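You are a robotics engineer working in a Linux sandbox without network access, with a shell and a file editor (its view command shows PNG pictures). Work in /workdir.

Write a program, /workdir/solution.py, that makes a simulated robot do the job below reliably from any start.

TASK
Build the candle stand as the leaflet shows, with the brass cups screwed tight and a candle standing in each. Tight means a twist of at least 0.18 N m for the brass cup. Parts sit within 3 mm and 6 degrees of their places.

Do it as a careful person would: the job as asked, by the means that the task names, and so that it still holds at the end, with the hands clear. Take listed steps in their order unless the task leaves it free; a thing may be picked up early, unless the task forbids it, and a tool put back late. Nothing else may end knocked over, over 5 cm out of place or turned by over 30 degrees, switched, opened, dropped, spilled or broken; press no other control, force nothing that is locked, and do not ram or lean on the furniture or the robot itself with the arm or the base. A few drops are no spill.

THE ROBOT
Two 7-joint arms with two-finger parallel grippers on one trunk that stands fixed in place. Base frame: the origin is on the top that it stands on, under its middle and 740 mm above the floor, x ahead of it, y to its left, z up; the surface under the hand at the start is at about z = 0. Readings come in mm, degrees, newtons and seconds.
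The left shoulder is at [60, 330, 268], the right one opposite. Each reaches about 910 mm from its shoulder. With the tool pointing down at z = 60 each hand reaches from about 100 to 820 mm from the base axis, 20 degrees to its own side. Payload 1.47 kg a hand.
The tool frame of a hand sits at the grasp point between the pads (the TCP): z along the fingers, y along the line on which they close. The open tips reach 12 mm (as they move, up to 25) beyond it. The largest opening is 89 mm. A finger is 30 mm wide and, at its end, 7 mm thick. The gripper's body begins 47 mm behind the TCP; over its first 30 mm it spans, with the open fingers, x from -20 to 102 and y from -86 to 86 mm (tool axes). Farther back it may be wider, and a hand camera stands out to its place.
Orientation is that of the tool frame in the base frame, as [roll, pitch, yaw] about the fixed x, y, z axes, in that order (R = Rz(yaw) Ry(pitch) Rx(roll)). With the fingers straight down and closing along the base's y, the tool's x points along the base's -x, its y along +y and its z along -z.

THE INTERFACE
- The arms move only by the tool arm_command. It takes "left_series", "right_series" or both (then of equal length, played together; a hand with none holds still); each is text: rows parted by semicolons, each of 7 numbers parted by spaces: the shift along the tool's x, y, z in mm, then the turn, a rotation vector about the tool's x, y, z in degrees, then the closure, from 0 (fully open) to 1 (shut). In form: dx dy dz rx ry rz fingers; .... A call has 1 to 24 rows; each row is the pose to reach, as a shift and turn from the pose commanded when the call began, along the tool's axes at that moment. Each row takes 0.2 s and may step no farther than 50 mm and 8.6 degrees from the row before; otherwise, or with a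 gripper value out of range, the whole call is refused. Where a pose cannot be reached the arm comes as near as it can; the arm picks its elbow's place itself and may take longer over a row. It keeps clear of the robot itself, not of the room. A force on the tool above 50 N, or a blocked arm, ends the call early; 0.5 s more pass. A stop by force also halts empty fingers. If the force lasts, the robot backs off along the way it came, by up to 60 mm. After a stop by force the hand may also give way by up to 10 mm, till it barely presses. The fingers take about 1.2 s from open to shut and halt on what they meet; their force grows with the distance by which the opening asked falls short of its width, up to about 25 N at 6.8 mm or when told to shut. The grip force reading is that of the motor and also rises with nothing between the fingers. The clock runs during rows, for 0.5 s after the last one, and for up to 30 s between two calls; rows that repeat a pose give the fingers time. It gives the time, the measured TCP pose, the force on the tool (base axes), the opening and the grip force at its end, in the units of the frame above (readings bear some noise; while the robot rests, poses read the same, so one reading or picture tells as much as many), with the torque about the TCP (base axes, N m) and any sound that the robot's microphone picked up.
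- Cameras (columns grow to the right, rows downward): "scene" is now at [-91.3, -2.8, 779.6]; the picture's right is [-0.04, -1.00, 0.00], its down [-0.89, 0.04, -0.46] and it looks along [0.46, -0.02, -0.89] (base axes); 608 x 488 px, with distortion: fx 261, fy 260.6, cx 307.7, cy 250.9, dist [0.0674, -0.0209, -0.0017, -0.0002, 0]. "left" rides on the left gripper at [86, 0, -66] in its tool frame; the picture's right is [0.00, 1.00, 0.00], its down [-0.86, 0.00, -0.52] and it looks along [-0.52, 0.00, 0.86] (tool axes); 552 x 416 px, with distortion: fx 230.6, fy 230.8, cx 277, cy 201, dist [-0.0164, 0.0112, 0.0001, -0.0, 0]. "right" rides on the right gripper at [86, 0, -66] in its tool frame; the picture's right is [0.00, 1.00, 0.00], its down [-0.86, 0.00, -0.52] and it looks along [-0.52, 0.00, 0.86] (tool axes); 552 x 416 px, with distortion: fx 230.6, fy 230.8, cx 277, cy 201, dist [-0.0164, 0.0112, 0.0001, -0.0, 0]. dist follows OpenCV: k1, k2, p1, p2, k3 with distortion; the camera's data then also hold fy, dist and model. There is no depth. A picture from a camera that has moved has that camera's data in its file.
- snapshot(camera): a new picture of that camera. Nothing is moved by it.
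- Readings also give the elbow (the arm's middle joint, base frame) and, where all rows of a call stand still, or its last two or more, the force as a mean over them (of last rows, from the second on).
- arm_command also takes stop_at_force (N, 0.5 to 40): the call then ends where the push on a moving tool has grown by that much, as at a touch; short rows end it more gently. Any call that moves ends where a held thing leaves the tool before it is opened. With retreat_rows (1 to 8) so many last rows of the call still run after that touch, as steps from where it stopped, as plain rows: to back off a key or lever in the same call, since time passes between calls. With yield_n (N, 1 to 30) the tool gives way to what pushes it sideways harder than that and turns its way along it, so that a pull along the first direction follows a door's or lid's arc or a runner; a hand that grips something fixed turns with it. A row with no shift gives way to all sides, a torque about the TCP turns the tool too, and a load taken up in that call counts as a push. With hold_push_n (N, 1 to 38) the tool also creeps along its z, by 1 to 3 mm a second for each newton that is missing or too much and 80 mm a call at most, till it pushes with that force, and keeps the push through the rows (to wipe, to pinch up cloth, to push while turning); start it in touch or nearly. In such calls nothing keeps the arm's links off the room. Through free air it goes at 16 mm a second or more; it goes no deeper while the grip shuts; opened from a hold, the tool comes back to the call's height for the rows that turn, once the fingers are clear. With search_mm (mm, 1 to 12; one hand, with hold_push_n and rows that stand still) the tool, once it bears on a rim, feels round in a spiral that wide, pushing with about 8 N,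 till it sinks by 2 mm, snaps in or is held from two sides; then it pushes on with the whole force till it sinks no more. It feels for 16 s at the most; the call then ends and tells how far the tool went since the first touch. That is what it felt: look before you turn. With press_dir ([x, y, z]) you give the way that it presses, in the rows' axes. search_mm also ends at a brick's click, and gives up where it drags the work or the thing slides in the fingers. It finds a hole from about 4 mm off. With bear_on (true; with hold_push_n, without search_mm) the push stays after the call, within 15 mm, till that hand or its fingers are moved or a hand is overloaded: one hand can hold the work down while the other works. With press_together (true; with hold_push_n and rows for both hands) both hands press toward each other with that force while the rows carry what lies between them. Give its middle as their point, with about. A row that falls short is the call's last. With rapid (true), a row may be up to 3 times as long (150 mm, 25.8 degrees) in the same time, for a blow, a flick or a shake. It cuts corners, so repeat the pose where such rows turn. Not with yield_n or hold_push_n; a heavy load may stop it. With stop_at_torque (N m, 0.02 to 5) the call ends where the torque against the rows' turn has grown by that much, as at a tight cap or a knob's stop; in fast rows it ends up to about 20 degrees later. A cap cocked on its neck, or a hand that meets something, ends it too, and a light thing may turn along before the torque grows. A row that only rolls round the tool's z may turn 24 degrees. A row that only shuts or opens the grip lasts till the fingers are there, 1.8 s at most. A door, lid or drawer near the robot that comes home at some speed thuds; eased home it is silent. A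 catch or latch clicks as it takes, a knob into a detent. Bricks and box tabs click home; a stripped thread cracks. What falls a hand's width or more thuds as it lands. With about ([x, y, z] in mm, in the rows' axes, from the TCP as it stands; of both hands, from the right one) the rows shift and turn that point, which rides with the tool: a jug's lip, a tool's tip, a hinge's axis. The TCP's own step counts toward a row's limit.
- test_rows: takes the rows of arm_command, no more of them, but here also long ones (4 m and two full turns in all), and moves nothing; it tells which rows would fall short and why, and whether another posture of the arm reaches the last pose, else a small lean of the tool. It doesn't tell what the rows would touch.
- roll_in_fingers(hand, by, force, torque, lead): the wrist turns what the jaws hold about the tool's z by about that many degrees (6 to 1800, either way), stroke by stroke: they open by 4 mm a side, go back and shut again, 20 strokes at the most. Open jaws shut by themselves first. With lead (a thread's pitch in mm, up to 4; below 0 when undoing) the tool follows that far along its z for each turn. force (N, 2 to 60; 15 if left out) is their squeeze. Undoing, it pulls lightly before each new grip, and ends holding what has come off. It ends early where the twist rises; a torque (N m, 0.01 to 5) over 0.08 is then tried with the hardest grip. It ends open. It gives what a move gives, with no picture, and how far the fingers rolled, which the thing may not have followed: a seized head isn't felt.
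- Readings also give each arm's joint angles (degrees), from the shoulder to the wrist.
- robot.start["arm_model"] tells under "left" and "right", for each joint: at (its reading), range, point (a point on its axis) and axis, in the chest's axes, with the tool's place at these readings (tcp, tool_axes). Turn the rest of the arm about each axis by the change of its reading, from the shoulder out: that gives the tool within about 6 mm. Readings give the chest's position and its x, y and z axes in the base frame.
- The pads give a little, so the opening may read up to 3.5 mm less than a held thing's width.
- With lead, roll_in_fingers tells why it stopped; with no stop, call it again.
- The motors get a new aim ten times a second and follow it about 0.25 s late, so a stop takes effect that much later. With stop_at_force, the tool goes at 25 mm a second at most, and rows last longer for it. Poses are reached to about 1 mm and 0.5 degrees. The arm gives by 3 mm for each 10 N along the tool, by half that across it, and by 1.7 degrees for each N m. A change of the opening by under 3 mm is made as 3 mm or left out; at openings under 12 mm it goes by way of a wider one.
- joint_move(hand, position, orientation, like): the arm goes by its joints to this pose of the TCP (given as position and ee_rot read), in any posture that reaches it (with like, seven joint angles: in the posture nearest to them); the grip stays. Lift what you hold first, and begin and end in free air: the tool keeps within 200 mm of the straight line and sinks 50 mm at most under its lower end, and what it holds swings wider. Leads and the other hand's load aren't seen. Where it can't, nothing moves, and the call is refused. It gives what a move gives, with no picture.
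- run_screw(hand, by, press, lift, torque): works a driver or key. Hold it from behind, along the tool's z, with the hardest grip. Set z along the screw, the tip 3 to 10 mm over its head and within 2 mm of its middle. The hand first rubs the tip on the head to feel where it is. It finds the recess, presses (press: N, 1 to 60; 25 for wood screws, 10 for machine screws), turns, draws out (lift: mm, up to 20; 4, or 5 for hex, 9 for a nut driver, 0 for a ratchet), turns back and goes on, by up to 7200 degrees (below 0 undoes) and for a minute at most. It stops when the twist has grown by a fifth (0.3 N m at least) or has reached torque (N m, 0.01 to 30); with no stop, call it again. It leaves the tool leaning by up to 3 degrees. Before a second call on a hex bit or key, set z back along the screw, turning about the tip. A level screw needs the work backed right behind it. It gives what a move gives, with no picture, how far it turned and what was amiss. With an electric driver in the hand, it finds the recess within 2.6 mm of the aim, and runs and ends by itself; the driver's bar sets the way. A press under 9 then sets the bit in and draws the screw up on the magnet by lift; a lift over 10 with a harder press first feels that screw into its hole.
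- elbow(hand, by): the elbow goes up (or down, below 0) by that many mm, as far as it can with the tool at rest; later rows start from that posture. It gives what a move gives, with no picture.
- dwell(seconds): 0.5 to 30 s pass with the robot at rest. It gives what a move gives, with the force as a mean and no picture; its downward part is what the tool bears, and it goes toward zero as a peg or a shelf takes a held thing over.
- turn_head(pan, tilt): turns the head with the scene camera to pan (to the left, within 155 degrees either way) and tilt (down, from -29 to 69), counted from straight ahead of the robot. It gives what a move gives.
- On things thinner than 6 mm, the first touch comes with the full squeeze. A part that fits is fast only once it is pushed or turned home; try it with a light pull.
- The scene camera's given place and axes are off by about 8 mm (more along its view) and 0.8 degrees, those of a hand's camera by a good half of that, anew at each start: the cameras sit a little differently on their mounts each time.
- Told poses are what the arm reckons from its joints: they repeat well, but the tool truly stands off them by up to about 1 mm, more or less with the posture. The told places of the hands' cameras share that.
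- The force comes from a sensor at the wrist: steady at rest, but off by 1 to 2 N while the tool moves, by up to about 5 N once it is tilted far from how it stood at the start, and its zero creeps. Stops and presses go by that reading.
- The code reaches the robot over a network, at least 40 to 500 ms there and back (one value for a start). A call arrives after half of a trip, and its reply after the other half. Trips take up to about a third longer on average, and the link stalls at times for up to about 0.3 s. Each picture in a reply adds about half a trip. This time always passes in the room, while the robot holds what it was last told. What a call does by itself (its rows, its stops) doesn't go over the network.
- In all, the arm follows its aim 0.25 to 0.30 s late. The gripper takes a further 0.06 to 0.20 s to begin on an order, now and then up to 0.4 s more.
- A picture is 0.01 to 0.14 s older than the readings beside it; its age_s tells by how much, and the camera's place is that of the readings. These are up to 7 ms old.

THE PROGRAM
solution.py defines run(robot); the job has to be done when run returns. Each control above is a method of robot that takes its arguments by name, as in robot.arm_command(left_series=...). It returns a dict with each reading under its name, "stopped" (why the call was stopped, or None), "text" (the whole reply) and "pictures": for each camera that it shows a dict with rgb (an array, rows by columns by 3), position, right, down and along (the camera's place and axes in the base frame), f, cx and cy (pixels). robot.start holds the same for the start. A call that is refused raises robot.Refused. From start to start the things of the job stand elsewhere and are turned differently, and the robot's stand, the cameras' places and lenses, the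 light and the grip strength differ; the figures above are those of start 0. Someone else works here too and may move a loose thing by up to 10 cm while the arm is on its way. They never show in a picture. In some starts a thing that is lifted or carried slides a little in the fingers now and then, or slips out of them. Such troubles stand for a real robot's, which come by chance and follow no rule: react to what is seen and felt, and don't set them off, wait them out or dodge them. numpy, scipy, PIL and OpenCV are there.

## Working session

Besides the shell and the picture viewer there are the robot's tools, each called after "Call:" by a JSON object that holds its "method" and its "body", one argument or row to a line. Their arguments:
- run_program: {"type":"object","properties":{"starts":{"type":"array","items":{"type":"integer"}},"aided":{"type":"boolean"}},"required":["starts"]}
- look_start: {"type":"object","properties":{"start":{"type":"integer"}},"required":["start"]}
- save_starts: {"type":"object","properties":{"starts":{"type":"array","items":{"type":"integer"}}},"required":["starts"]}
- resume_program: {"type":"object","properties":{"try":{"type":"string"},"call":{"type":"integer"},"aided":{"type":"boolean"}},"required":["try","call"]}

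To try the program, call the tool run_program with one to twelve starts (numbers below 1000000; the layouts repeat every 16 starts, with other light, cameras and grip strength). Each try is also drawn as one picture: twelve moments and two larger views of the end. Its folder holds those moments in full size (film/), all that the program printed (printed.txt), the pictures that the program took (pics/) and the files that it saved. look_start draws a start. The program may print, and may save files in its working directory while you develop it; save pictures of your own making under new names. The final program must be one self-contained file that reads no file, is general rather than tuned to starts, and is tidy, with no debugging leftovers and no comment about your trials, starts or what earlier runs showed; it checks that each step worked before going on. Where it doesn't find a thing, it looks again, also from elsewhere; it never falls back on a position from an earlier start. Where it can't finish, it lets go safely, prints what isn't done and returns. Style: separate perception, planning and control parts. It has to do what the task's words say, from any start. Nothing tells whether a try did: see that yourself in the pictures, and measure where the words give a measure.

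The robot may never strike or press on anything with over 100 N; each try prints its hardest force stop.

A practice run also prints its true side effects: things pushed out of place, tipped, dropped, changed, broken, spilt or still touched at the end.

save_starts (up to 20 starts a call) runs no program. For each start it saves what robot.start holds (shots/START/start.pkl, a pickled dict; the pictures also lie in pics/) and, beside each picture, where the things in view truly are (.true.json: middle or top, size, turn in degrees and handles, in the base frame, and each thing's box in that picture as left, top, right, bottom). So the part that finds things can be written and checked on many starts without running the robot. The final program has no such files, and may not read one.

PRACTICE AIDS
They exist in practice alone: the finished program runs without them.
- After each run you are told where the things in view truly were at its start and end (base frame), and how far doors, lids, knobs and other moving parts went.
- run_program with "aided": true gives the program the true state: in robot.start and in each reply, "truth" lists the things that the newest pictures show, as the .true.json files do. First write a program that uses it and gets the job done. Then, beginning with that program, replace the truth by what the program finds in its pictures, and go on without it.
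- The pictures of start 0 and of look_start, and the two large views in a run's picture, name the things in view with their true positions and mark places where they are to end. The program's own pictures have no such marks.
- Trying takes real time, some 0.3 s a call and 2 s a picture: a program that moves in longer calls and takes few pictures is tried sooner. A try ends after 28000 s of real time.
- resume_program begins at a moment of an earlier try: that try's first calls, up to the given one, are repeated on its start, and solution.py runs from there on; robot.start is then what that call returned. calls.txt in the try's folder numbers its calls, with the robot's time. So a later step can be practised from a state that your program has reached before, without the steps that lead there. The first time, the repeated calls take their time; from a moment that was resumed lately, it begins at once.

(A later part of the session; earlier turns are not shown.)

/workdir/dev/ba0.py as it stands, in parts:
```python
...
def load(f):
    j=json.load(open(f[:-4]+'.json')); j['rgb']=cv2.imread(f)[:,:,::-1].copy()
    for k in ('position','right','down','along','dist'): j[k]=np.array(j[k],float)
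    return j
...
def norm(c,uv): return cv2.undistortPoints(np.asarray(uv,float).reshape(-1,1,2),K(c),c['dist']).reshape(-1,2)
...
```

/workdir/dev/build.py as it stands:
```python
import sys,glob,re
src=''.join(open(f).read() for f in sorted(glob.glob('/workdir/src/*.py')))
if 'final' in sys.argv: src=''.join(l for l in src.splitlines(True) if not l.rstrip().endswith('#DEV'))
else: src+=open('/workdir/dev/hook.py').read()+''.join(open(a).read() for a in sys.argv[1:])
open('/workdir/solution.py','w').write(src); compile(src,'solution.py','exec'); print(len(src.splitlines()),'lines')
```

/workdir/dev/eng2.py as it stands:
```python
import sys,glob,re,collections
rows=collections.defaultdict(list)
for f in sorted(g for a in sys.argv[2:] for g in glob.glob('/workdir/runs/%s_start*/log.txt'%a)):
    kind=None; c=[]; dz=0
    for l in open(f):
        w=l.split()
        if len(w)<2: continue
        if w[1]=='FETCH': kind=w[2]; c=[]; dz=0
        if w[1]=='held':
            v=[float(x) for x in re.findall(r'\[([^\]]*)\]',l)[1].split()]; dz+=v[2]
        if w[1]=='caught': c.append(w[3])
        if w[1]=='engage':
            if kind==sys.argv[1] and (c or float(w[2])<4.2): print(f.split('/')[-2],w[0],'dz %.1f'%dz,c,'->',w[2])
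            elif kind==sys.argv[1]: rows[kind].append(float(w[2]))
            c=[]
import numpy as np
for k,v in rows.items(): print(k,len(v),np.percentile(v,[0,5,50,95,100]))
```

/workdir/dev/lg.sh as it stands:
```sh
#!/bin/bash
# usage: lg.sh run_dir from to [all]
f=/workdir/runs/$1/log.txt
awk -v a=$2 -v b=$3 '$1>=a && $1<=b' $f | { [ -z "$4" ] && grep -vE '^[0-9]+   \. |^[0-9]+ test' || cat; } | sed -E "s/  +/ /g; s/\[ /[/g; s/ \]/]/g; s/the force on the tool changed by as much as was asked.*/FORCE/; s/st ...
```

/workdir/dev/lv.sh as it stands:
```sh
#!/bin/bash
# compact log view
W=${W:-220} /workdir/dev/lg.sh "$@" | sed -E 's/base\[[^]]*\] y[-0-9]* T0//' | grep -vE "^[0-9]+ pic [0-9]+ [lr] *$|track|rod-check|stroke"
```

View /workdir/runs/021_start89/film.png

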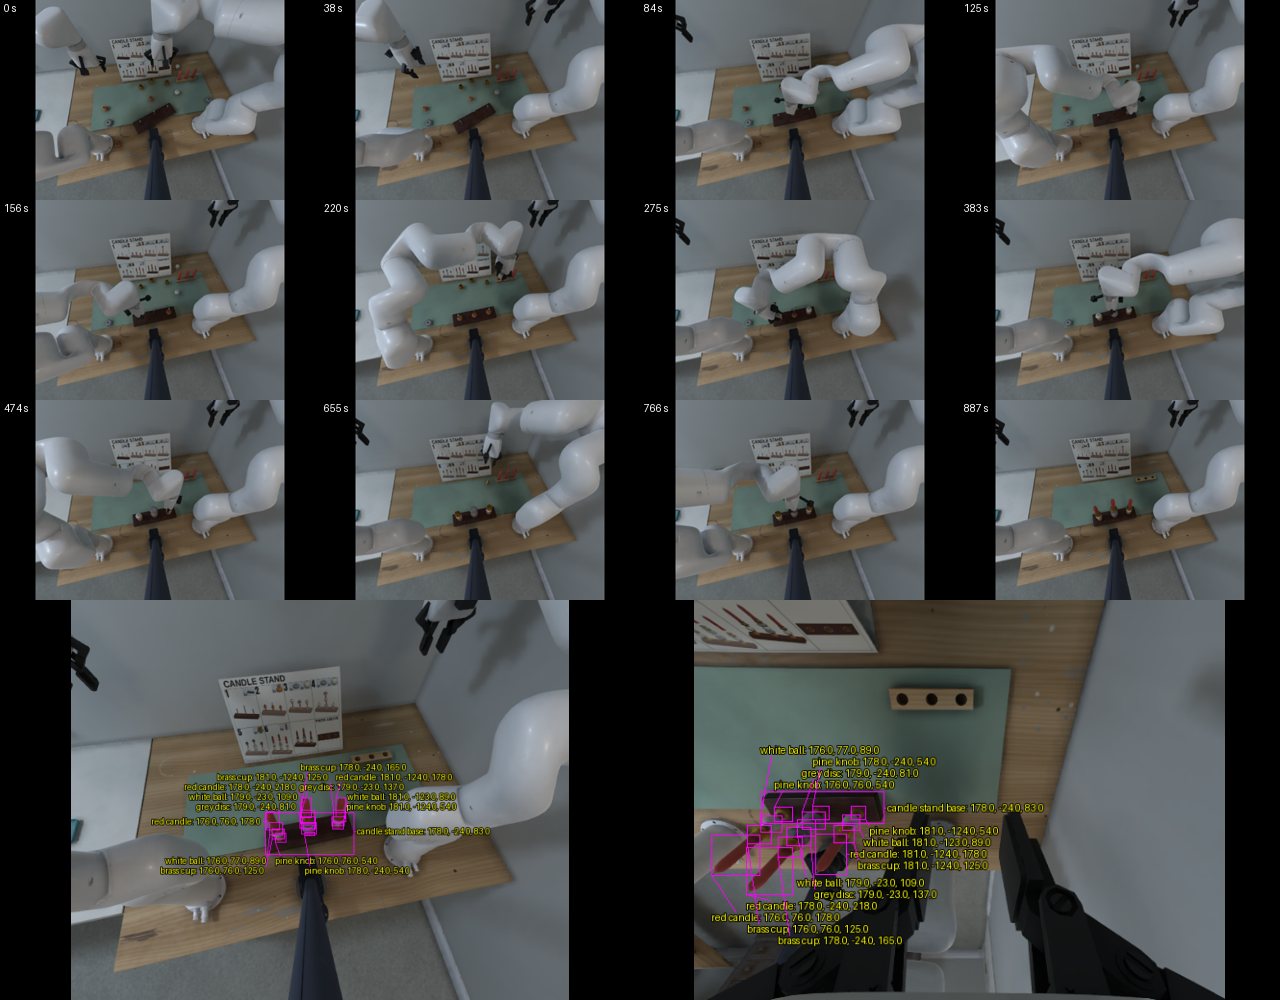

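```bash
cd /workdir; cat > dev/trace.py <<'EOF'
# sequence of hand-camera pictures of an unaided try: tool point and its distance to the nearest rod at the end
import sys,glob,json,re,numpy as np
def tool(j):
    p,r,d,a=[np.array(j[k],float) for k in ('position','right','down','along')]
    x=-0.856*d-0.517*a; z=-0.517*d+0.856*a
    return p-86*x+66*z
for spec in sys.argv[1:]:
    run,bx,by,yaw=spec.split(','); bx,by,yaw=map(float,(bx,by,yaw))
    u=np.array([np.cos(np.radians(yaw)),np.sin(np.radians(yaw))]); rods=[np.array([bx,by])+k*100*u for k in (-1,0,1)]
    fs=sorted(glob.glob(f'/workdir/runs/{run}/pics/*.json'),key=lambda f:int(f.split('/')[-1].split('_')[0]))
    out=[];last=None
    for f in fs:
        n,side=f.split('/')[-1][:-5].split('_')[:2]
        if int(n)<15 or side=='scene': continue
        t=tool(json.load(open(f))); d=[np.linalg.norm(t[:2]-r) for r in rods]
        key=(side[0],'R%d'%np.argmin(d)) if min(d)<42 and t[2]>60 else (side[0],tuple(t[:2].round()))
        same=last and key[0]==last[0] and (key[1]==last[1] or (not isinstance(key[1],str) and not isinstance(last[1],str) and np.linalg.norm(np.subtract(key[1],last[1]))<45))
        if same: out[-1][1]+=1
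        else: out.append(['%d%s%s'%(int(n),key[0],key[1] if isinstance(key[1],str) else '(%d,%d)'%key[1]),1])
        last=key
    print(run,' '.join('%sx%d'%tuple(o) for o in out)); print()
EOF
python3 dev/trace.py 021_start88,252,-73,-90 021_start89,178,-24,91 021_start90,228,23,87 021_start91,323,-168,78 021_start92,268,47,70 021_start95,317,-28,-90 021_start97,179,16,-95
```

```text
021_start88 16l(400,230)x1 19r(470,-70)x1 22r(330,-110)x1 24r(470,-329)x1 27r(399,-230)x3 38l(329,190)x2 49lR2x4 67r(183,125)x2 78rR0x4 100l(474,93)x2 110lR1x4 126l(423,-60)x2 136lR2x4 153r(479,-495)x2 163rR0x4 181l(150,-45)x3 191r(109,12)x2 200rR1x4 215r(201,-419)x2 224rR1x4 239l(174,269)x2 249lR1x4 263l(382,50)x2 273lR2x4 316r(414,-137)x2 325rR0x4 366r(499,-204)x2 375rR1x4 418r(457,-302)x2 428rR2x4 441r(456,-424)x2 450rR0x4 464r(456,-364)x2 473rR1x4

021_start89 17r(400,-230)x1 20l(470,70)x1 23l(330,110)x1 25l(470,330)x1 28l(401,231)x3 39rR1x2 56l(324,-19)x2 67lR0x4 85l(306,314)x2 96lR2x4 112l(43,230)x2 122lR1x4 138l(337,-229)x2 148lR0x4 165r(170,-424)x2 176rR2x4 191r(235,-451)x2 201rR1x4 219r(594,-309)x3 241r(330,5)x2 251rR1x4 266l(195,293)x2 276lR1x4 292l(439,40)x2 302lR0x4 351r(442,-172)x3 365r(483,-53)x2 374rR2x4 420r(458,-185)x3 440l(376,-4)x2 449lR1x4 495r(454,-275)x2 504rR0x4 518r(453,-395)x2 527rR2x4 542r(454,-335)x2 551rR1x4

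021_start90 17r(401,-230)x1 21l(471,71)x1 23l(330,111)x1 26l(471,329)x1 28l(400,230)x3 40lR1x2 57l(430,15)x2 68lR0x6 110l(497,219)x2 121lR2x4 139l(267,346)x2 149lR1x4 164l(404,-94)x2 174lR0x4 193r(428,-322)x2 202rR2x4 219r(302,-378)x2 229rR1x4 243r(154,-174)x2 252rR1x4 269l(94,209)x2 278lR1x4 293l(490,16)x2 303lR0x4 349r(520,-97)x2 358rR2x4 404l(509,148)x2 413lR1x4 455r(508,-255)x2 465rR0x4 478r(509,-373)x2 488rR2x4 501r(508,-313)x2 510rR1x4

021_start91 16l(400,229)x1 19r(471,-71)x1 22rR2x1 24r(471,-330)x1 27r(401,-231)x3 38r(456,36)x5 63rR0x4 82l(429,201)x2 92lR2x4 108l(83,118)x2 119lR1x4 138r(474,-90)x2 148rR0x4 164r(419,-372)x2 174rR2x4 189r(163,30)x2 199rR1x4 213r(183,-356)x3 234r(470,-6)x2 244rR1x6 289r(304,88)x2 299rR1x4 315r(133,-133)x2 324rR1x4 339r(406,107)x2 348rR0x4 391r(526,-167)x2 400rR2x4 443r(546,55)x2 453rR1x4 500r(508,-254)x2 509rR0x4 522r(508,-375)x2 532rR2x4 545r(508,-315)x2 554rR1x4

021_start92 17r(400,-230)x1 21l(471,72)x1 23l(331,110)x1 26l(470,330)x1 28l(400,231)x5 51lR0x4 68l(423,328)x2 79lR2x4 99l(153,249)x2 109lR1x4 128r(501,-102)x2 138rR0x4 157r(406,-221)x5 179rR2x4 194r(266,-305)x2 204rR1x5 223l(471,71)x1 225lR2x1 227l(471,329)x1 229l(400,231)x3 237r(470,-69)x1 239r(330,-109)x1 241r(470,-329)x1 243r(400,-230)x3 253l(91,-53)x2 263lR1x4 277l(230,412)x2 286lR1x4 302l(474,164)x2 312lR0x4 360r(421,-64)x2 369rR2x4 412r(491,7)x2 421rR1x4 467r(511,-194)x2 477rR0x4 490r(512,-314)x2 499rR2x4 513r(512,-254)x2 522rR1x4

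021_start95 16r(400,-230)x1 19l(469,70)x1 22lR0x1 24l(470,329)x1 27l(399,230)x3 38r(513,-100)x2 49rR2x4 67l(367,317)x2 78lR0x4 97l(152,220)x2 107lR1x4 124l(130,-88)x2 134lR2x4 151r(476,-190)x2 161rR0x4 176r(312,195)x5 198rR1x4 217r(561,-421)x2 226rR1x4 241r(222,-340)x2 251rR1x4 266l(496,50)x2 276lR2x4 325r(445,-57)x2 334rR0x4 376r(397,11)x2 385rR1x4 428r(507,-254)x2 437rR2x4 451r(507,-373)x2 460rR0x4 475r(508,-313)x2 484rR1x4

021_start97 16r(400,-229)x1 19l(472,72)x1 22l(330,110)x1 24l(471,331)x1 26l(401,230)x3 38l(130,16)x1 49lR1x1 54l(337,-110)x2 65lR2x4 84l(353,240)x2 95lR0x4 113l(-14,116)x2 121r(470,-70)x1 124r(330,-109)x1 126r(471,-331)x1 128r(400,-230)x3 136l(470,69)x1 138l(330,110)x1 140l(471,331)x1 143l(400,230)x3 156l(-15,117)x8 201lR1x4 217l(269,-92)x2 226lR2x4 243r(431,-126)x2 253rR0x4 269l(229,362)x2 279lR1x6 309r(392,-269)x2 318rR1x4 332r(243,-316)x2 341rR1x4 356l(419,192)x2 366lR2x4 409r(433,-26)x2 418rR0x4 466r(374,81)x2 476rR1x4 515r(457,-253)x2 525rR2x4 538r(456,-373)x2 547rR0x4 561r(457,-313)x2 570rR1x4
```

```bash
cd /workdir; cat > dev/mont2.py <<'EOF'
import sys,glob,cv2,numpy as np
ims=[]
for spec in sys.argv[2:]:
    run,a,b=spec.split(',')
    for f in sorted(glob.glob(f'runs/{run}/pics/*.png'),key=lambda f:int(f.split('/')[-1].split('_')[0])):
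        n=int(f.split('/')[-1].split('_')[0])
        if int(a)<=n<=int(b):
            im=cv2.imread(f)[90:400,110:445]; im=cv2.convertScaleAbs(cv2.resize(im,(250,230),interpolation=cv2.INTER_AREA),alpha=1.4)
            cv2.putText(im,'%s:%d'%(run[-2:],n),(3,14),0,0.5,(0,255,255)); ims.append(im)
while len(ims)%6: ims.append(np.zeros_like(ims[0]))
cv2.imwrite(sys.argv[1],np.vstack([np.hstack(ims[k:k+6]) for k in range(0,len(ims),6)]))
EOF
python3 dev/mont2.py dev/v.png 021_start91,38,63 021_start91,213,299 021_start89,351,366 021_start89,420,449; python3 dev/mont2.py dev/v2.png 021_start92,204,222 021_start92,157,179 021_start97,113,120 021_start97,156,201 021_start95,176,198
```

```text
(no output)
```

View /workdir/dev/v.png

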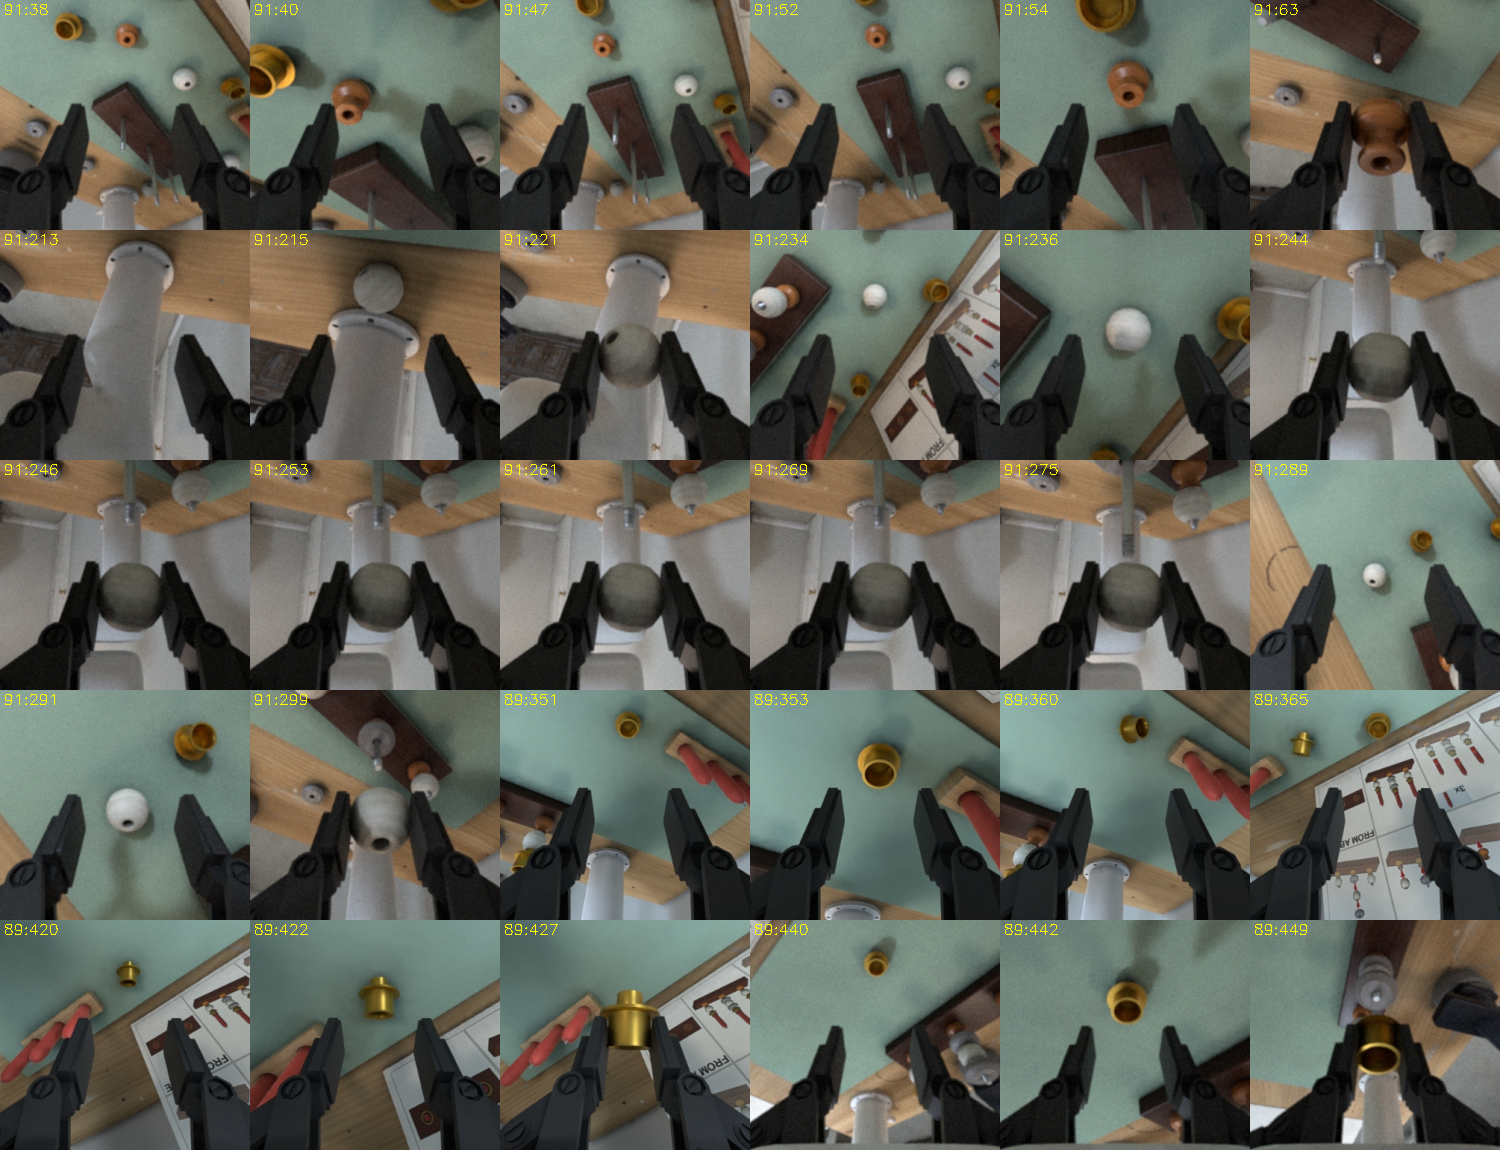

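View /workdir/dev/v2.png

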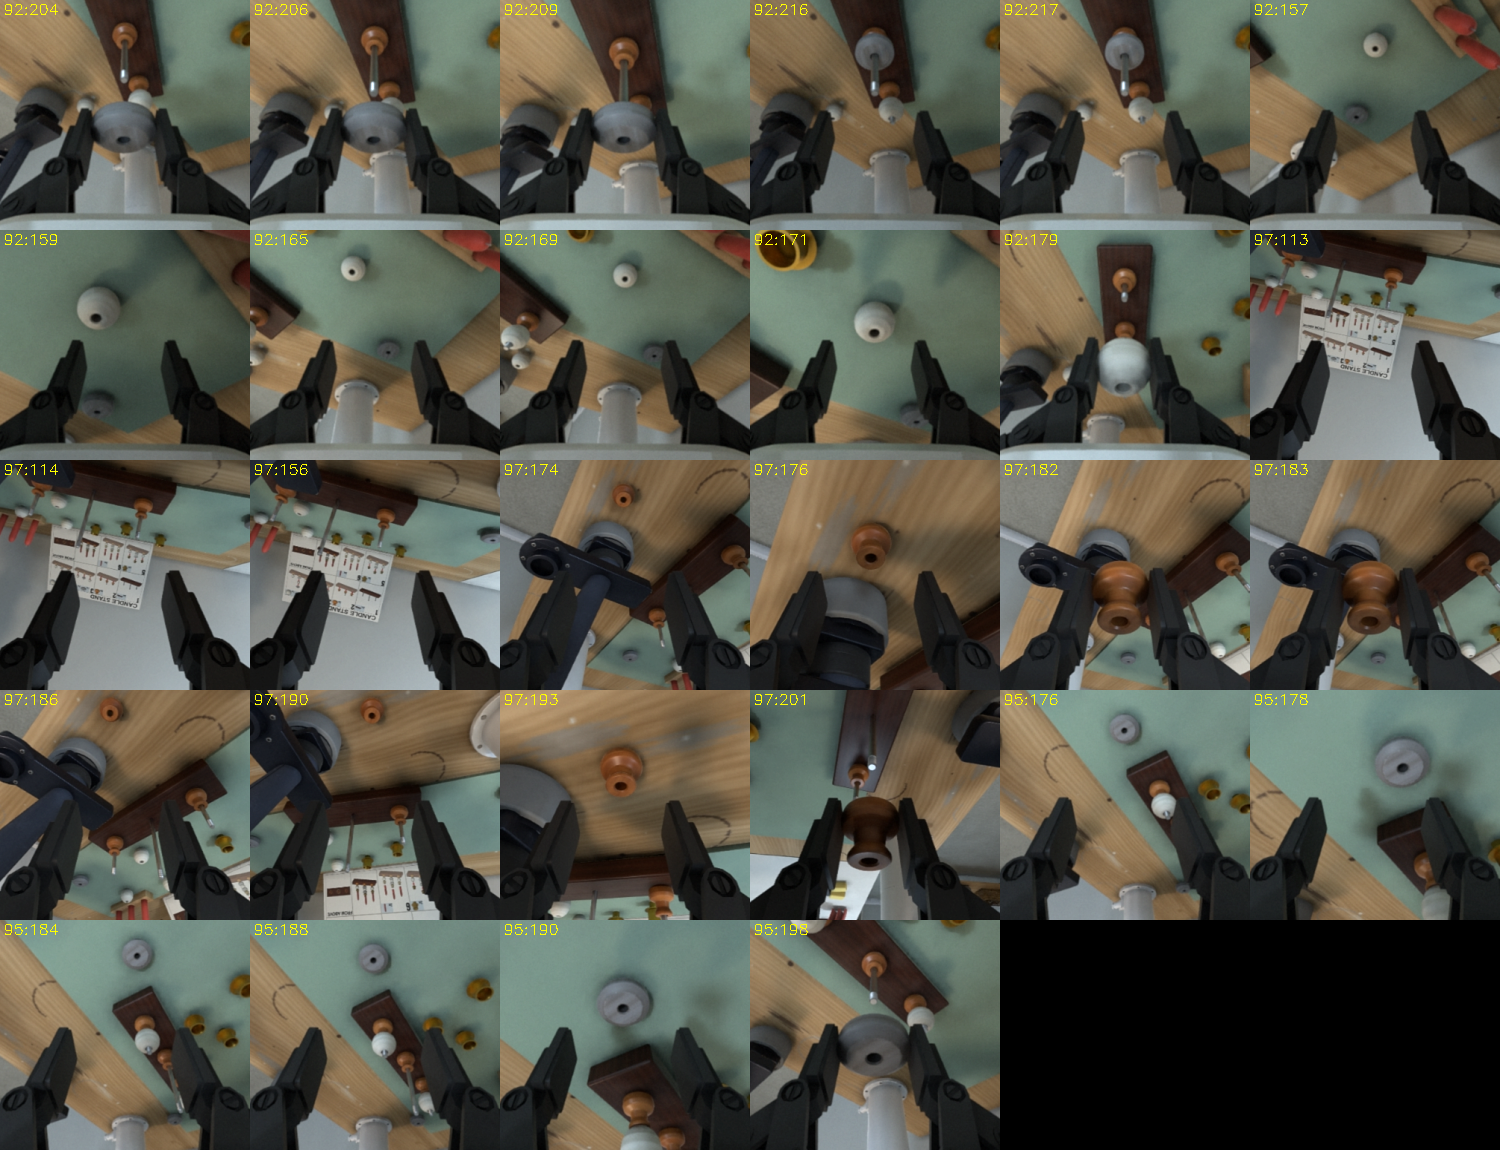

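```bash
cd /workdir; sed -n '108,116p;150,200p' runs/021_start97/calls.txt | tr '\n' ';'; echo; for r in 89:351,361 91:38,48 92:157,166 95:176,185; do sed -n "${r#*:}p" runs/021_start${r%:*}/calls.txt | tr '\n' ';'; echo; done; python3 - <<'EOF'
import json,numpy as np
for n in (113,114,156,174,176,182,183,186,190,193):
    j=json.load(open(f'/workdir/runs/021_start97/pics/{n}_left.json'))
    p,r,d,a=[np.array(j[k],float) for k in ('position','right','down','along')]
    x=-0.856*d-0.517*a; z=-0.517*d+0.856*a
    print(n,(p-86*x+66*z).round(),z.round(2),x.round(2))
EOF
```

```text
108 193.2 s snapshot;109 198.5 s joint_move;110 198.6 s snapshot;111 200.8 s joint_move;112 202.4 s joint_move;113 202.6 s snapshot;114 204.3 s joint_move;115 204.4 s snapshot;116 206.2 s joint_move;150 292.9 s snapshot;151 294.0 s snapshot;152 297.2 s joint_move;153 298.9 s arm_command;154 299.0 s snapshot;155 302.0 s arm_command;156 303.9 s joint_move;157 304.0 s test_rows;158 304.1 s snapshot;159 306.2 s arm_command;160 306.3 s snapshot;161 310.0 s arm_command;162 311.4 s arm_command;163 312.9 s arm_command;164 314.8 s arm_command;165 316.9 s joint_move;166 319.0 s joint_move;167 319.1 s test_rows;168 319.2 s snapshot;169 321.3 s arm_command;170 321.4 s snapshot;171 324.4 s arm_command;172 326.4 s arm_command;173 329.4 s arm_command;174 329.5 s snapshot;175 334.8 s arm_command;176 336.0 s arm_command;177 337.5 s arm_command;178 337.6 s snapshot;179 341.8 s arm_command;180 343.2 s joint_move;181 343.3 s test_rows;182 343.4 s snapshot;183 345.3 s arm_command;184 345.4 s snapshot;185 348.7 s arm_command;186 350.2 s arm_command;187 351.6 s arm_command;188 353.3 s arm_command;189 354.4 s joint_move;190 354.6 s test_rows;191 354.6 s snapshot;192 356.2 s arm_command;193 356.3 s snapshot;194 358.4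 s arm_command;195 360.7 s arm_command;196 363.8 s arm_command;197 363.9 s snapshot;198 366.4 s arm_command;199 367.7 s arm_command;200 369.1 s arm_command;
351 618.6 s arm_command;352 621.8 s arm_command;353 623.1 s arm_command;354 625.3 s arm_command;355 626.4 s arm_command;356 627.4 s arm_command;357 628.7 s arm_command;358 629.7 s arm_command;359 630.6 s arm_command;360 631.6 s arm_command;361 632.5 s arm_command;
38 81.1 s snapshot;39 85.5 s arm_command;40 86.4 s joint_move;41 86.5 s test_rows;42 86.6 s snapshot;43 88.6 s arm_command;44 88.7 s snapshot;45 91.9 s arm_command;46 93.4 s arm_command;47 94.8 s arm_command;48 96.5 s arm_command;
157 286.0 s arm_command;158 287.4 s arm_command;159 289.0 s arm_command;160 289.3 s snapshot;161 290.5 s arm_command;162 294.8 s arm_command;163 297.0 s joint_move;164 297.3 s test_rows;165 297.5 s snapshot;166 299.8 s arm_command;
176 280.8 s arm_command;177 282.6 s arm_command;178 284.5 s arm_command;179 286.4 s arm_command;180 287.9 s arm_command;181 289.2 s arm_command;182 290.6 s arm_command;183 290.7 s snapshot;184 293.8 s arm_command;185 296.0 s joint_move;
113 [-14. 116. 229.] [ 0.66 -0.15 -0.73] [-0.75 -0.13 -0.65]
114 [-14. 116. 229.] [ 0.66 -0.15 -0.73] [-0.75 -0.13 -0.65]
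156 [-15. 117. 228.] [ 0.61 -0.12 -0.78] [-0.79 -0.17 -0.59]
174 [-23. 100. 229.] [ 0.  0. -1.] [-0.5   0.86 -0.  ]
176 [-22. 104.  86.] [ 0.  0. -1.] [-0.5   0.86  0.  ]
182 [-25. 116. 229.] [ 0.  0. -1.] [-0.5   0.86  0.  ]
183 [-25. 116. 229.] [ 0.  0. -1.] [-0.5   0.86  0.  ]
186 [  8. 111. 234.] [-0. -0. -1.] [-0.7   0.72  0.  ]
190 [-26. 117. 229.] [ 0.13 -0.03 -0.99] [-0.96  0.26 -0.13]
193 [-26. 116.  82.] [ 0.13 -0.03 -0.99] [-0.96  0.26 -0.13]
```

```bash
cd /workdir; python3 dev/build.py
```

```text
2463 lines
```

Call:
{"method": "run_program", "body": {
  "starts": [97,113,129,145],
  "aided": true
}}

```text
start 97: the program ran to its end; ended at 883 s after 536 calls; force stops 0; side effects: none; picture: runs/022_start97/film.png
truly, at the start (base frame, mm): candle stand base middle [139.0, 16.0, 81.0], turned -107.0 degrees; pine knob middle [336.0, -111.0, 26.0], turned 5.0 degrees; white ball middle [431.0, -128.0, 27.0], turned 12.0 degrees; pine knob middle [352.0, 239.0, 26.0], turned 131.0 degrees; grey disc middle [243.0, -316.0, 19.0], turned 46.0 degrees; white ball middle [393.0, -270.0, 27.0], turned 170.0 degrees; grey disc middle [223.0, 361.0, 19.0], turned 39.0 degrees; pine knob middle [-22.0, 102.0, 17.0], turned 74.0 degrees; white ball middle [269.0, -93.0, 27.0], turned 18.0 degrees; red candle middle [457.0, -254.0, 68.0], turned -90.0 degrees; red candle middle [457.0, -314.0, 68.0], turned -90.0 degrees; red candle middle [457.0, -374.0, 68.0], turned -90.0 degrees; brass cup middle [374.0, 80.0, 27.0], turned -151.0 degrees; brass cup middle [419.0, 192.0, 27.0], turned 81.0 degrees; brass cup middle [433.0, -26.0, 27.0], turned 158.0 degrees; candle stand work board middle [337.0, -24.0, 15.0], turned -90.0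 degrees
truly, at the end (base frame, mm): candle stand base middle [180.0, 16.0, 83.0], turned -95.0 degrees; pine knob middle [172.0, -83.0, 54.0], turned -9.0 degrees; white ball middle [187.0, 116.0, 89.0], turned 52.0 degrees; pine knob middle [187.0, 116.0, 54.0], turned 76.0 degrees; grey disc middle [181.0, 16.0, 137.0], turned 116.0 degrees; white ball middle [181.0, 16.0, 109.0], turned 69.0 degrees; grey disc middle [180.0, 16.0, 81.0], turned -38.0 degrees; pine knob middle [180.0, 16.0, 54.0], turned -138.0 degrees; white ball middle [173.0, -84.0, 89.0], turned -13.0 degrees; red candle middle [172.0, -84.0, 178.0], turned -65.0 degrees; red candle middle [180.0, 16.0, 218.0], turned -19.0 degrees; red candle middle [188.0, 116.0, 178.0], turned 25.0 degrees; brass cup middle [180.0, 16.0, 165.0], turned -160.0 degrees; brass cup middle [172.0, -84.0, 125.0], turned 3.0 degrees; brass cup middle [188.0, 116.0, 125.0], turned 168.0 degrees
The cup on the outer rod was tightened with 0.30 N m.
The cup on the outer rod was tightened with 0.25 N m.
The cup on the middle rod was tightened with 0.33 N m.
The candle stand is built.
t 882 wall 1733 cpu 133|162 the knob is not where it was|239 the knob is not where it was|314 something is in the way of the knob|318 something is in the way of the knob

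start 113: the program ran to its end; ended at 917 s after 475 calls; force stops 0; side effects: none; picture: runs/022_start113/film.png
truly, at the start (base frame, mm): candle stand base middle [139.0, 16.0, 81.0], turned -107.0 degrees; pine knob middle [336.0, -111.0, 26.0], turned 5.0 degrees; white ball middle [431.0, -128.0, 27.0], turned 12.0 degrees; pine knob middle [352.0, 239.0, 26.0], turned 131.0 degrees; grey disc middle [243.0, -316.0, 19.0], turned 46.0 degrees; white ball middle [393.0, -270.0, 27.0], turned 170.0 degrees; pine knob middle [-22.0, 102.0, 17.0], turned 74.0 degrees; white ball middle [269.0, -93.0, 27.0], turned 18.0 degrees; red candle middle [457.0, -254.0, 68.0], turned -90.0 degrees; red candle middle [457.0, -314.0, 68.0], turned -90.0 degrees; red candle middle [457.0, -374.0, 68.0], turned -90.0 degrees; brass cup middle [374.0, 80.0, 27.0], turned -151.0 degrees; brass cup middle [419.0, 192.0, 27.0], turned 81.0 degrees; brass cup middle [433.0, -26.0, 27.0], turned 158.0 degrees; candle stand leaflet middle [632.0, -24.0, 133.0], turned -90.0 degrees; candle stand work board middle [337.0, -24.0, 15.0], turned -90.0 degrees
truly, at the end (base frame, mm): candle stand base middle [180.0, 13.0, 83.0], turned -95.0 degrees; pine knob middle [173.0, -87.0, 54.0], turned -7.0 degrees; white ball middle [188.0, 113.0, 89.0], turned 52.0 degrees; pine knob middle [188.0, 112.0, 54.0], turned 114.0 degrees; grey disc middle [180.0, 12.0, 81.0], turned 110.0 degrees; white ball middle [180.0, 13.0, 109.0], turned 73.0 degrees; grey disc middle [181.0, 13.0, 137.0], turned -36.0 degrees; pine knob middle [181.0, 13.0, 54.0], turned -92.0 degrees; white ball middle [172.0, -87.0, 89.0], turned -12.0 degrees; red candle middle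 [172.0, -87.0, 178.0], turned -64.0 degrees; red candle middle [180.0, 12.0, 218.0], turned -20.0 degrees; red candle middle [188.0, 112.0, 178.0], turned 25.0 degrees; brass cup middle [188.0, 112.0, 125.0], turned -123.0 degrees; brass cup middle [180.0, 13.0, 165.0], turned 32.0 degrees; brass cup middle [172.0, -87.0, 125.0], turned 106.0 degrees
The cup on the outer rod was tightened with 0.37 N m.
The cup on the outer rod was tightened with 0.30 N m.
The cup on the middle rod was tightened with 0.32 N m.
The candle stand is built.
t 917 wall 1818 cpu 86|156 the knob is not where it was|691 the left hand did not get through (stopped in row 4 (left ha

start 129: the program ran to its end; ended at 910 s after 473 calls; force stops 0; side effects: none; picture: runs/022_start129/film.png
truly, at the start (base frame, mm): candle stand base middle [139.0, 16.0, 81.0], turned -107.0 degrees; pine knob middle [336.0, -111.0, 26.0], turned 5.0 degrees; white ball middle [431.0, -128.0, 27.0], turned 12.0 degrees; pine knob middle [352.0, 239.0, 26.0], turned 131.0 degrees; grey disc middle [243.0, -316.0, 19.0], turned 46.0 degrees; white ball middle [393.0, -270.0, 27.0], turned 170.0 degrees; pine knob middle [-22.0, 102.0, 17.0], turned 74.0 degrees; white ball middle [269.0, -93.0, 27.0], turned 18.0 degrees; red candle middle [457.0, -254.0, 68.0], turned -90.0 degrees; red candle middle [457.0, -314.0, 68.0], turned -90.0 degrees; red candle middle [457.0, -374.0, 68.0], turned -90.0 degrees; brass cup middle [374.0, 80.0, 27.0], turned -151.0 degrees; brass cup middle [419.0, 192.0, 27.0], turned 81.0 degrees; brass cup middle [433.0, -26.0, 27.0], turned 158.0 degrees; candle stand leaflet middle [632.0, -24.0, 133.0], turned -90.0 degrees; candle stand work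 board middle [337.0, -24.0, 15.0], turned -90.0 degrees
truly, at the end (base frame, mm): candle stand base middle [182.0, 14.0, 83.0], turned -94.0 degrees; pine knob middle [174.0, -86.0, 54.0], turned -7.0 degrees; white ball middle [189.0, 114.0, 89.0], turned 52.0 degrees; pine knob middle [189.0, 114.0, 54.0], turned 78.0 degrees; grey disc middle [182.0, 14.0, 81.0], turned 112.0 degrees; white ball middle [182.0, 14.0, 109.0], turned 70.0 degrees; grey disc middle [182.0, 14.0, 137.0], turned -38.0 degrees; pine knob middle [182.0, 14.0, 54.0], turned -93.0 degrees; white ball middle [175.0, -86.0, 89.0], turned -13.0 degrees; red candle middle [174.0, -85.0, 178.0], turned -65.0 degrees; red candle middle [181.0, 14.0, 218.0], turned -19.0 degrees; red candle middle [189.0, 114.0, 178.0], turned 25.0 degrees; brass cup middle [189.0, 114.0, 125.0], turned -140.0 degrees; brass cup middle [182.0, 14.0, 165.0], turned 13.0 degrees; brass cup middle [174.0, -85.0, 125.0], turned 105.0 degrees
The cup on the outer rod was tightened with 0.33 N m.
The cup on the outer rod was tightened with 0.27 N m.
The cup on the middle rod was tightened with 0.32 N m.
The candle stand is built.
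t 910 wall 1815 cpu 84|582 the right hand did not get through (None)|584 the right hand did not get through (None)

start 145: the program ran to its end; ended at 724 s after 461 calls; force stops 0; side effects: none; picture: runs/022_start145/film.png
truly, at the start (base frame, mm): candle stand base middle [139.0, 16.0, 81.0], turned -107.0 degrees; pine knob middle [336.0, -111.0, 26.0], turned 5.0 degrees; white ball middle [431.0, -128.0, 27.0], turned 12.0 degrees; pine knob middle [352.0, 239.0, 26.0], turned 131.0 degrees; grey disc middle [243.0, -316.0, 19.0], turned 46.0 degrees; white ball middle [393.0, -270.0, 27.0], turned 170.0 degrees; pine knob middle [-22.0, 102.0, 17.0], turned 74.0 degrees; white ball middle [269.0, -93.0, 27.0], turned 18.0 degrees; red candle middle [457.0, -254.0, 68.0], turned -90.0 degrees; red candle middle [457.0, -314.0, 68.0], turned -90.0 degrees; red candle middle [457.0, -374.0, 68.0], turned -90.0 degrees; brass cup middle [374.0, 80.0, 27.0], turned -151.0 degrees; brass cup middle [419.0, 192.0, 27.0], turned 81.0 degrees; brass cup middle [433.0, -26.0, 27.0], turned 158.0 degrees; candle stand work board middle [337.0, -24.0, 15.0], turned -90.0 degrees; candle stand leaflet middle [632.0, -24.0, 133.0], turned -90.0 degrees
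truly, at the end (base frame, mm): candle stand base middle [178.0, 14.0, 83.0], turned -94.0 degrees; pine knob middle [170.0, -86.0, 54.0], turned 1.0 degrees; white ball middle [186.0, 114.0, 89.0], turned 52.0 degrees; pine knob middle [186.0, 114.0, 54.0], turned 79.0 degrees; grey disc middle [178.0, 14.0, 81.0], turned 112.0 degrees; white ball middle [178.0, 14.0, 109.0], turned 69.0 degrees; grey disc middle [177.0, 14.0, 137.0], turned -41.0 degrees; pine knob middle [178.0, 14.0, 54.0], turned -93.0 degrees; white ball middle [170.0, -85.0, 89.0], turned 8.0 degrees; red candle middle [170.0, -86.0, 178.0], turned -64.0 degrees; red candle middle [177.0, 14.0, 218.0], turned -19.0 degrees; red candle middle [186.0, 114.0, 178.0], turned 18.0 degrees; brass cup middle [178.0, 14.0, 165.0], turned -159.0 degrees; brass cup middle [170.0, -85.0, 125.0], turned 101.0 degrees; brass cup middle [185.0, 114.0, 125.0], turned -104.0 degrees
The cup on the outer rod was tightened with 0.33 N m.
The cup on the outer rod was tightened with 0.35 N m.
The cup on the middle rod was tightened with 0.32 N m.
The candle stand is built.
t 724 wall 1543 cpu 82
```

```bash
cd /workdir; cp dev/final_021.py solution.py
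```

```text
(no output)
```

```bash
cd /workdir; W=190 dev/lv.sh 022_start97 148 345 | grep -v "^[0-9]* pic" | head -50; echo; W=230 dev/lg.sh 022_start113 676 697 all | grep -vE "track|rod-check" | cut -c1-230; echo; W=200 dev/lv.sh 022_start129 560 590 | grep -v "^[0-9]* pic"
```

```text
149 lower: rest -1.0 of 64.0 False
152 best q 0.77 -0.16123306782903052
152 SEATED knob on the outer rod -0.2
153 FETCH knob [-15.7 101.9 20.8] tilt 54 left cost 12.6 lean 40 pitch 15 [10.2 0. 10.9] 
162 refit knob [-15.7 101.9 20.8] [0. 0. 0.] tilt 54/54 e 0.00 q 0.00
162 SETBACK the knob is not where it was
162 best q 0.50 None
213 find_stand [0.87, 0.86] [179.8 16.9 36.2] 0.2
213 best q 0.50 None
213 WORLD stand [179.8 16.9 37.] tilt 0.0 missing [] knob[-14 102 21] T44 q0.59 ball[393 -270 26] T0 q0.99 ball[431 -128 26] T0 q0.96 ball[269 -92 26] T0 q0.95 disc[224 361 19] T0 q0.86 disc
213 FETCH knob [-14.5 102. 21.] tilt 44 left cost 10.4 lean 44 pitch 0 [10. 0. 9.6] 
239 refit knob [-14.5 102. 21.] [0. 0. 0.] tilt 44/44 e 0.00 q 0.00
239 SETBACK the knob is not where it was
239 best q 0.50 None
292 find_stand [0.85, 0.85] [179.9 16.9 36.2] 0.3
292 best q 0.50 None
292 WORLD stand [179.9 16.9 37.] tilt 0.0 missing [] knob[-17 102 20] T13 q0.63 ball[393 -269 26] T0 q0.98 ball[269 -92 26] T0 q0.97 ball[431 -128 26] T0 q0.96 disc[224 361 19] T0 q0.87 disc
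292 FETCH knob [-17.4 102.1 20.2] tilt 13 left cost 8.0 lean 13 pitch 0 [0. 0. 11.6] 
314 refit knob [-21.9 103.5 20.2] [-4.5 1.4 -0.] tilt 13/2 e 0.95 q 0.96
314 SETBACK something is in the way of the knob
314 FETCH knob [-21.9 103.5 20.2] tilt 2 left cost 5.5 lean 2 pitch 0 [0. 0. 7.1] 
318 refit knob [-21.9 103.1 20.2] [-0. -0.4 -0.] tilt 2/2 e 0.94 q 0.94
318 SETBACK something is in the way of the knob
318 FETCH knob [-21.9 103.1 20.2] tilt 2 left cost 7.5 lean 1 pitch 2 [0.3 0. 7.1] 
323 refit knob [-22.4 103.4 20.2] [-0.5 0.3 -0.] tilt 2/2 e 0.90 q 0.87
325 refit knob [-24. 105.1 20.1] [-1.7 1.7 -0.] tilt 2/2 e 0.70 q 0.63
339 held knob [-3.1 -0.4 10.3] [-3.6 -0.4 3.1] pitch 1.9/3.5 q 0.74 at [179.4 19.8 219.6] w 36.5 36.5
342 held knob [-3.2 -0.3 10.3] [-0. 0.1 -0.] pitch 3.5/3.6 q 0.73 at [179.5 17.3 197.5] w 36.5 36.5

676 . 325 joint r [450.1, -400.5, 450.1] w 42.4 F [0.5, 0.1, 0.5] q [-8 -11 -2 92 0 99 -10] 
678 . 326 arm_c l [449.2, 399.8, 450.4] w 47.2 F [-0.4, -0.4, 0.1] q [-9 -11 -1 92 0 99 -10] 
680 . 327 joint l [418.3, 191.1, 229.1] w 47.2 F [-0.1, -0.3, 0.2] q [20 -16 1 133 0 63 6] 
680 test every row is in reach
680 pic 80 l base[180, 13, 83] y-94 T0 cup[419, 192, 27] y81 T0
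680 refit cup [419.2 191.6 26.9] [0.2 -0.1 0.] tilt 0/0 e 0.88 q 0.94
684 . 329 arm_c l [419.3, 191.4, 104.5] w 47.2 F [-0.3, -0.2, 0.3] q [20 -4 1 144 0 40 6] 
684 pic 81 l base[180, 13, 83] y-94 T0 cup[419, 192, 27] y81 T0
684 refit cup [418.9 191.5 27.] [-0.3 -0.1 0.1] tilt 0/0 e 0.91 q 0.99
688 . 331 arm_c l [418.7, 191.4, 49.1] w 47.2 F [-0.3, -0.4, 0.3] q [20 4 1 147 0 29 6] {force: 6}
690 . 332 arm_c l [419.4, 191.3, 50.2] w 28.3 F [0.4, -0.5, 2.7] q [20 4 1 146 0 29 6] 
691 . 333 arm_c l [418.7, 191.7, 105.0] w 0.0 F [-0.2, -0.3, 0.0] q [20 -5 1 145 0 40 6] row 4: the held thing left the tool; 
691 SETBACK the left hand did not get through (row 4: the held thing left the tool; 
693 . 334 arm_c l [418.8, 191.6, 105.0] w 49.9 F [-0.5, -0.3, 0.1] q [20 -5 1 145 0 40 6] 
695 . 335 arm_c l [419.1, 191.6, 200.8] w 49.9 F [0.1, -0.4, 0.3] q [20 -15 2 137 0 58 6] 
695 pic 82 l base[180, 13, 83] y-94 T0 cup[417, 196, 27] y99 T0
695 best q 0.50 None
695 noticed cup [417.1 195.3 27.2] tilt 0 q 0.90
695 FETCH cup [417.1 195.3 27.2] tilt 0 left cost 0.5 lean 0 pitch 0 [0. 0. 22.6] 

565 held cup [-1.6 -0.7 23.4] [-1.4 -0.7 -0.] pitch 0.0/1.0 q 0.84 at [185. 112.1 206.1] w 31.1 31.1
570 held cup [-1.8 -0.8 23.4] [-0.1 -0.2 -0.] pitch 1.0/1.4 q 0.78 at [187.6 112.6 158.3] w 31.1 31.1
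574 caught at -5.1
577 caught at -5.1
580 engage 0.5
582 SETBACK the right hand did not get through (None)
584 SETBACK the right hand did not get through (None)
585 held cup [-2.2 0.1 29.2] [-0.4 0.9 5.7] pitch 1.4/1.8 q 0.81 at [188.9 112. 201.1] w 27.8 31.1
589 held cup [-2. 0.5 29.2] [0.2 0.4 0.] pitch 1.8/1.9 q 0.82 at [188.4 112.4 158.8] w 27.8 31.1
```

```bash
cd /workdir; for k in cup knob ball disc candle; do python3 dev/eng2.py $k 012 013 014 015 016 017 019 020 022 | awk -v k=$k -F"'" '$2!="" && $2+0 < -1.9 {print k, $0}' | grep -v 016_start51; done; grep -n "^def plan_dives" -A42 src/e_plan.py; grep -n "^def way_in" -A14 src/e_plan.py; grep -n "    def refit" -A32 src/d_world.py
```

```text
cup 019_start79 425 dz 0.8 ['-2.5', '-2.2'] -> 2.8
cup 022_start129 580 dz 0.0 ['-5.1', '-5.1'] -> 0.5
ball 017_start75 414 dz -0.1 ['-2.3', '-2.3'] -> -2.3
ball 017_start75 427 dz -2.3 ['-2.5', '-2.5'] -> -2.1
ball 017_start75 441 dz -4.3 ['-2.3', '-2.2'] -> -2.1
279:def plan_dives(arm, goals, backs, obstacles, opening, hang, now, margin=MARGINS[0]):
280-    """Rates the dives to some goals, which are approached from goal + back; None where there is no way.
281-
282-    hang is how far the hand and its load reach below the TCP; now is the arm's present posture.
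283-    """
284-    p, R = np.array([goal.p for goal in goals]), np.array([goal.R for goal in goals])
285-    near = p + backs
286-    hover = np.c_[near[:, :2], np.maximum(near[:, 2] + 20, obstacles.top + 25 + hang)]
287-    q, valid = arm.reach(hover, R)
288-    postures, gap = q, arm.gap(q, obstacles, opening)
289-    cost = np.abs(q[:, 6]) / 150 + np.abs(q - now).max(1) / 200 + np.abs(q[:, 4]) / 90
290-    for place in [hover + (near - hover) * k for k in (0.34, 0.67, 1)] + [near + (p - near) * k for k in (0.4, 0.7, 1)]:
291-        q, reached = arm.follow(q, place, R)
292-        valid &= reached
293-        gap = np.minimum(gap, arm.gap(q, obstacles, opening))
294-    apart = np.minimum(*(balls_apart(arm.balls(ends, whole=True), obstacles.idle_arm) for ends in (postures, q)))
295-    cost += 4 * np.clip(1 - gap / 16, 0, 1) ** 2 + np.clip(88 - apart, 0, 40) / 2.5     # tight spots
296-    cost += np.clip(q[:, 3] - 155, 0, 30) / 8 + np.clip(110 - q[:, 3], 0, 90) / 40      # a folded or stretched elbow
297-    cost += np.clip(15 - np.abs(q[:, 5]), 0, 15) / 10                                   # a straight wrist
298-    return [Dive(cost[k], Pose(hover[k], R[k]), Pose(near[k], R[k]), goals[k], postures[k])
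299-            if valid[k] and gap[k] > margin else None for k in range(len(goals))]
300-
301-
302-@dataclass
303-class Hold:
304-    """Where a part can be held: the height along its axis that the pads close on, and its width there."""
305-    line: float
306-    width: float
307-    band: tuple = (-np.inf, np.inf)     # heights that the pads must keep between
308-
309-
310-HOLDS = {'knob': [Hold(-8.5, 36)], 'ball': [Hold(0, 40)], 'disc': [Hold(0, 48)],
311-         'cup': [Hold(12, 29, (-2.5, np.inf)), Hold(-13, 17.4, (-np.inf, -8.5))],
312-         'candle': [Hold(25, 22, (-10, np.inf))]}
313-MOST_TOOL_LEAN = 55.0
314-
315-
316-@dataclass
317-class Grasp:
318-    cost: float
319-    tool: Pose
320-    grip: Pose      # the part in tool axes
321-    width: float
393:def way_in(tool):
394-    """The offset from which a tool approaches a part: from above, but never across the fingers."""
395-    across = tool.R[:, 1]
396-    return APPROACH * unit(Z - across * across[2])
397-
398-
399-def way_to(kind, tool):
400-    return way_in(tool) * (1.3 if kind == 'candle' else 1.0)
401-
402-
403-def off_body(kind, place):
404-    """The level shift that takes a part far enough from the robot's body to be lifted; mostly none."""
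405-    low = BODY_BALLS[BODY_BALLS[:, 2] < 300]
406-    away = (place - low[:, :3]) * (1, 1, 0)
407-    gaps = np.linalg.norm(away, axis=1) - low[:, 3] - SHAPES[kind].radius
231:    def refit(self, view, part, reach):
232-        """Fits a loose part to a close view; tells whether it lies within reach of where it was thought to."""
233-        view = self.clear_of_stand(view, part.pose.p)
234-        if part.kind == 'candle' and part.pose.tilt < 30:
235-            seen = examine_candle([view], part.pose)
236-        else:
237-            lean = 8 if part.pose.tilt > 0 or part.kind == 'ball' else 0
238-            seen = appraise([view], part.kind, part.pose, leeway(5, 0.15, lean))
239-        if part.kind != 'candle' and seen.quality < (0.9 if part.pose.tilt > 0 else 0.6):
240-            afresh = examine([view], part.kind, seen.pose.p, self.ground)
241-            seen = afresh if afresh.quality > seen.quality + 0.07 else seen
242-        edges = fit([(view.unshaded(), SHAPES[part.kind])], seen.pose, leeway(0.1, 0, 0), reaches=(1.5,))[1]
243-        log('refit', part.kind, seen.pose.p, seen.pose.p - part.pose.p, 'tilt %.0f/%.0f e %.2f q %.2f' % (part.pose.tilt, seen.pose.tilt, edges, seen.quality))  #DEV
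244-        unclear = max(seen.quality, edges) < 0.47 - 0.07 * self.doubts(part)
245-        if unclear or np.linalg.norm(seen.pose.p - part.pose.p) > reach:
246-            return False
247-        axis = Z if part.pose.tilt == 0 and seen.pose.tilt < 7 else seen.pose.axis
248-        axis = -axis if SHAPES[part.kind].two_way and axis @ part.pose.axis < 0 else axis
249-        part.pose = Pose(seen.pose.p, swing(part.pose.axis, axis) @ part.pose.R)
250-        return True
251-
252-    def notice(self, view):
253-        """Adds the parts that a view shows where none was known."""
254-        def unknown(xy):
255-            near = np.linalg.norm(xy - view.camera.p[:2]) < 1.3 * view.camera.p[2]
256-            return near and self.open_ground(xy) and all(np.linalg.norm(xy - s.pose.p[:2]) > 14 for s in self.loose)
257-
258-        tall = [c for s in self.loose if s.kind == 'candle' for c in clouds_of(s.kind, s.pose)]
259-        for seen in find_parts([self.clear_of_stand(view).without(tall)], self.ground, unknown, SMALL_KINDS):
260-            whole = view.shows(view.project(seen.pose.apply(SHAPES[seen.kind].cloud))).mean() > 0.8
261-            if seen.quality > 0.65 and whole and unknown(seen.pose.p[:2]):
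262-                log('noticed', seen.kind, seen.pose.p, 'tilt %.0f q %.2f' % (seen.pose.tilt, seen.quality))  #DEV
263-                self.loose = [s for s in self.loose if np.linalg.norm(s.pose.p - seen.pose.p) > 28] + [seen]
```

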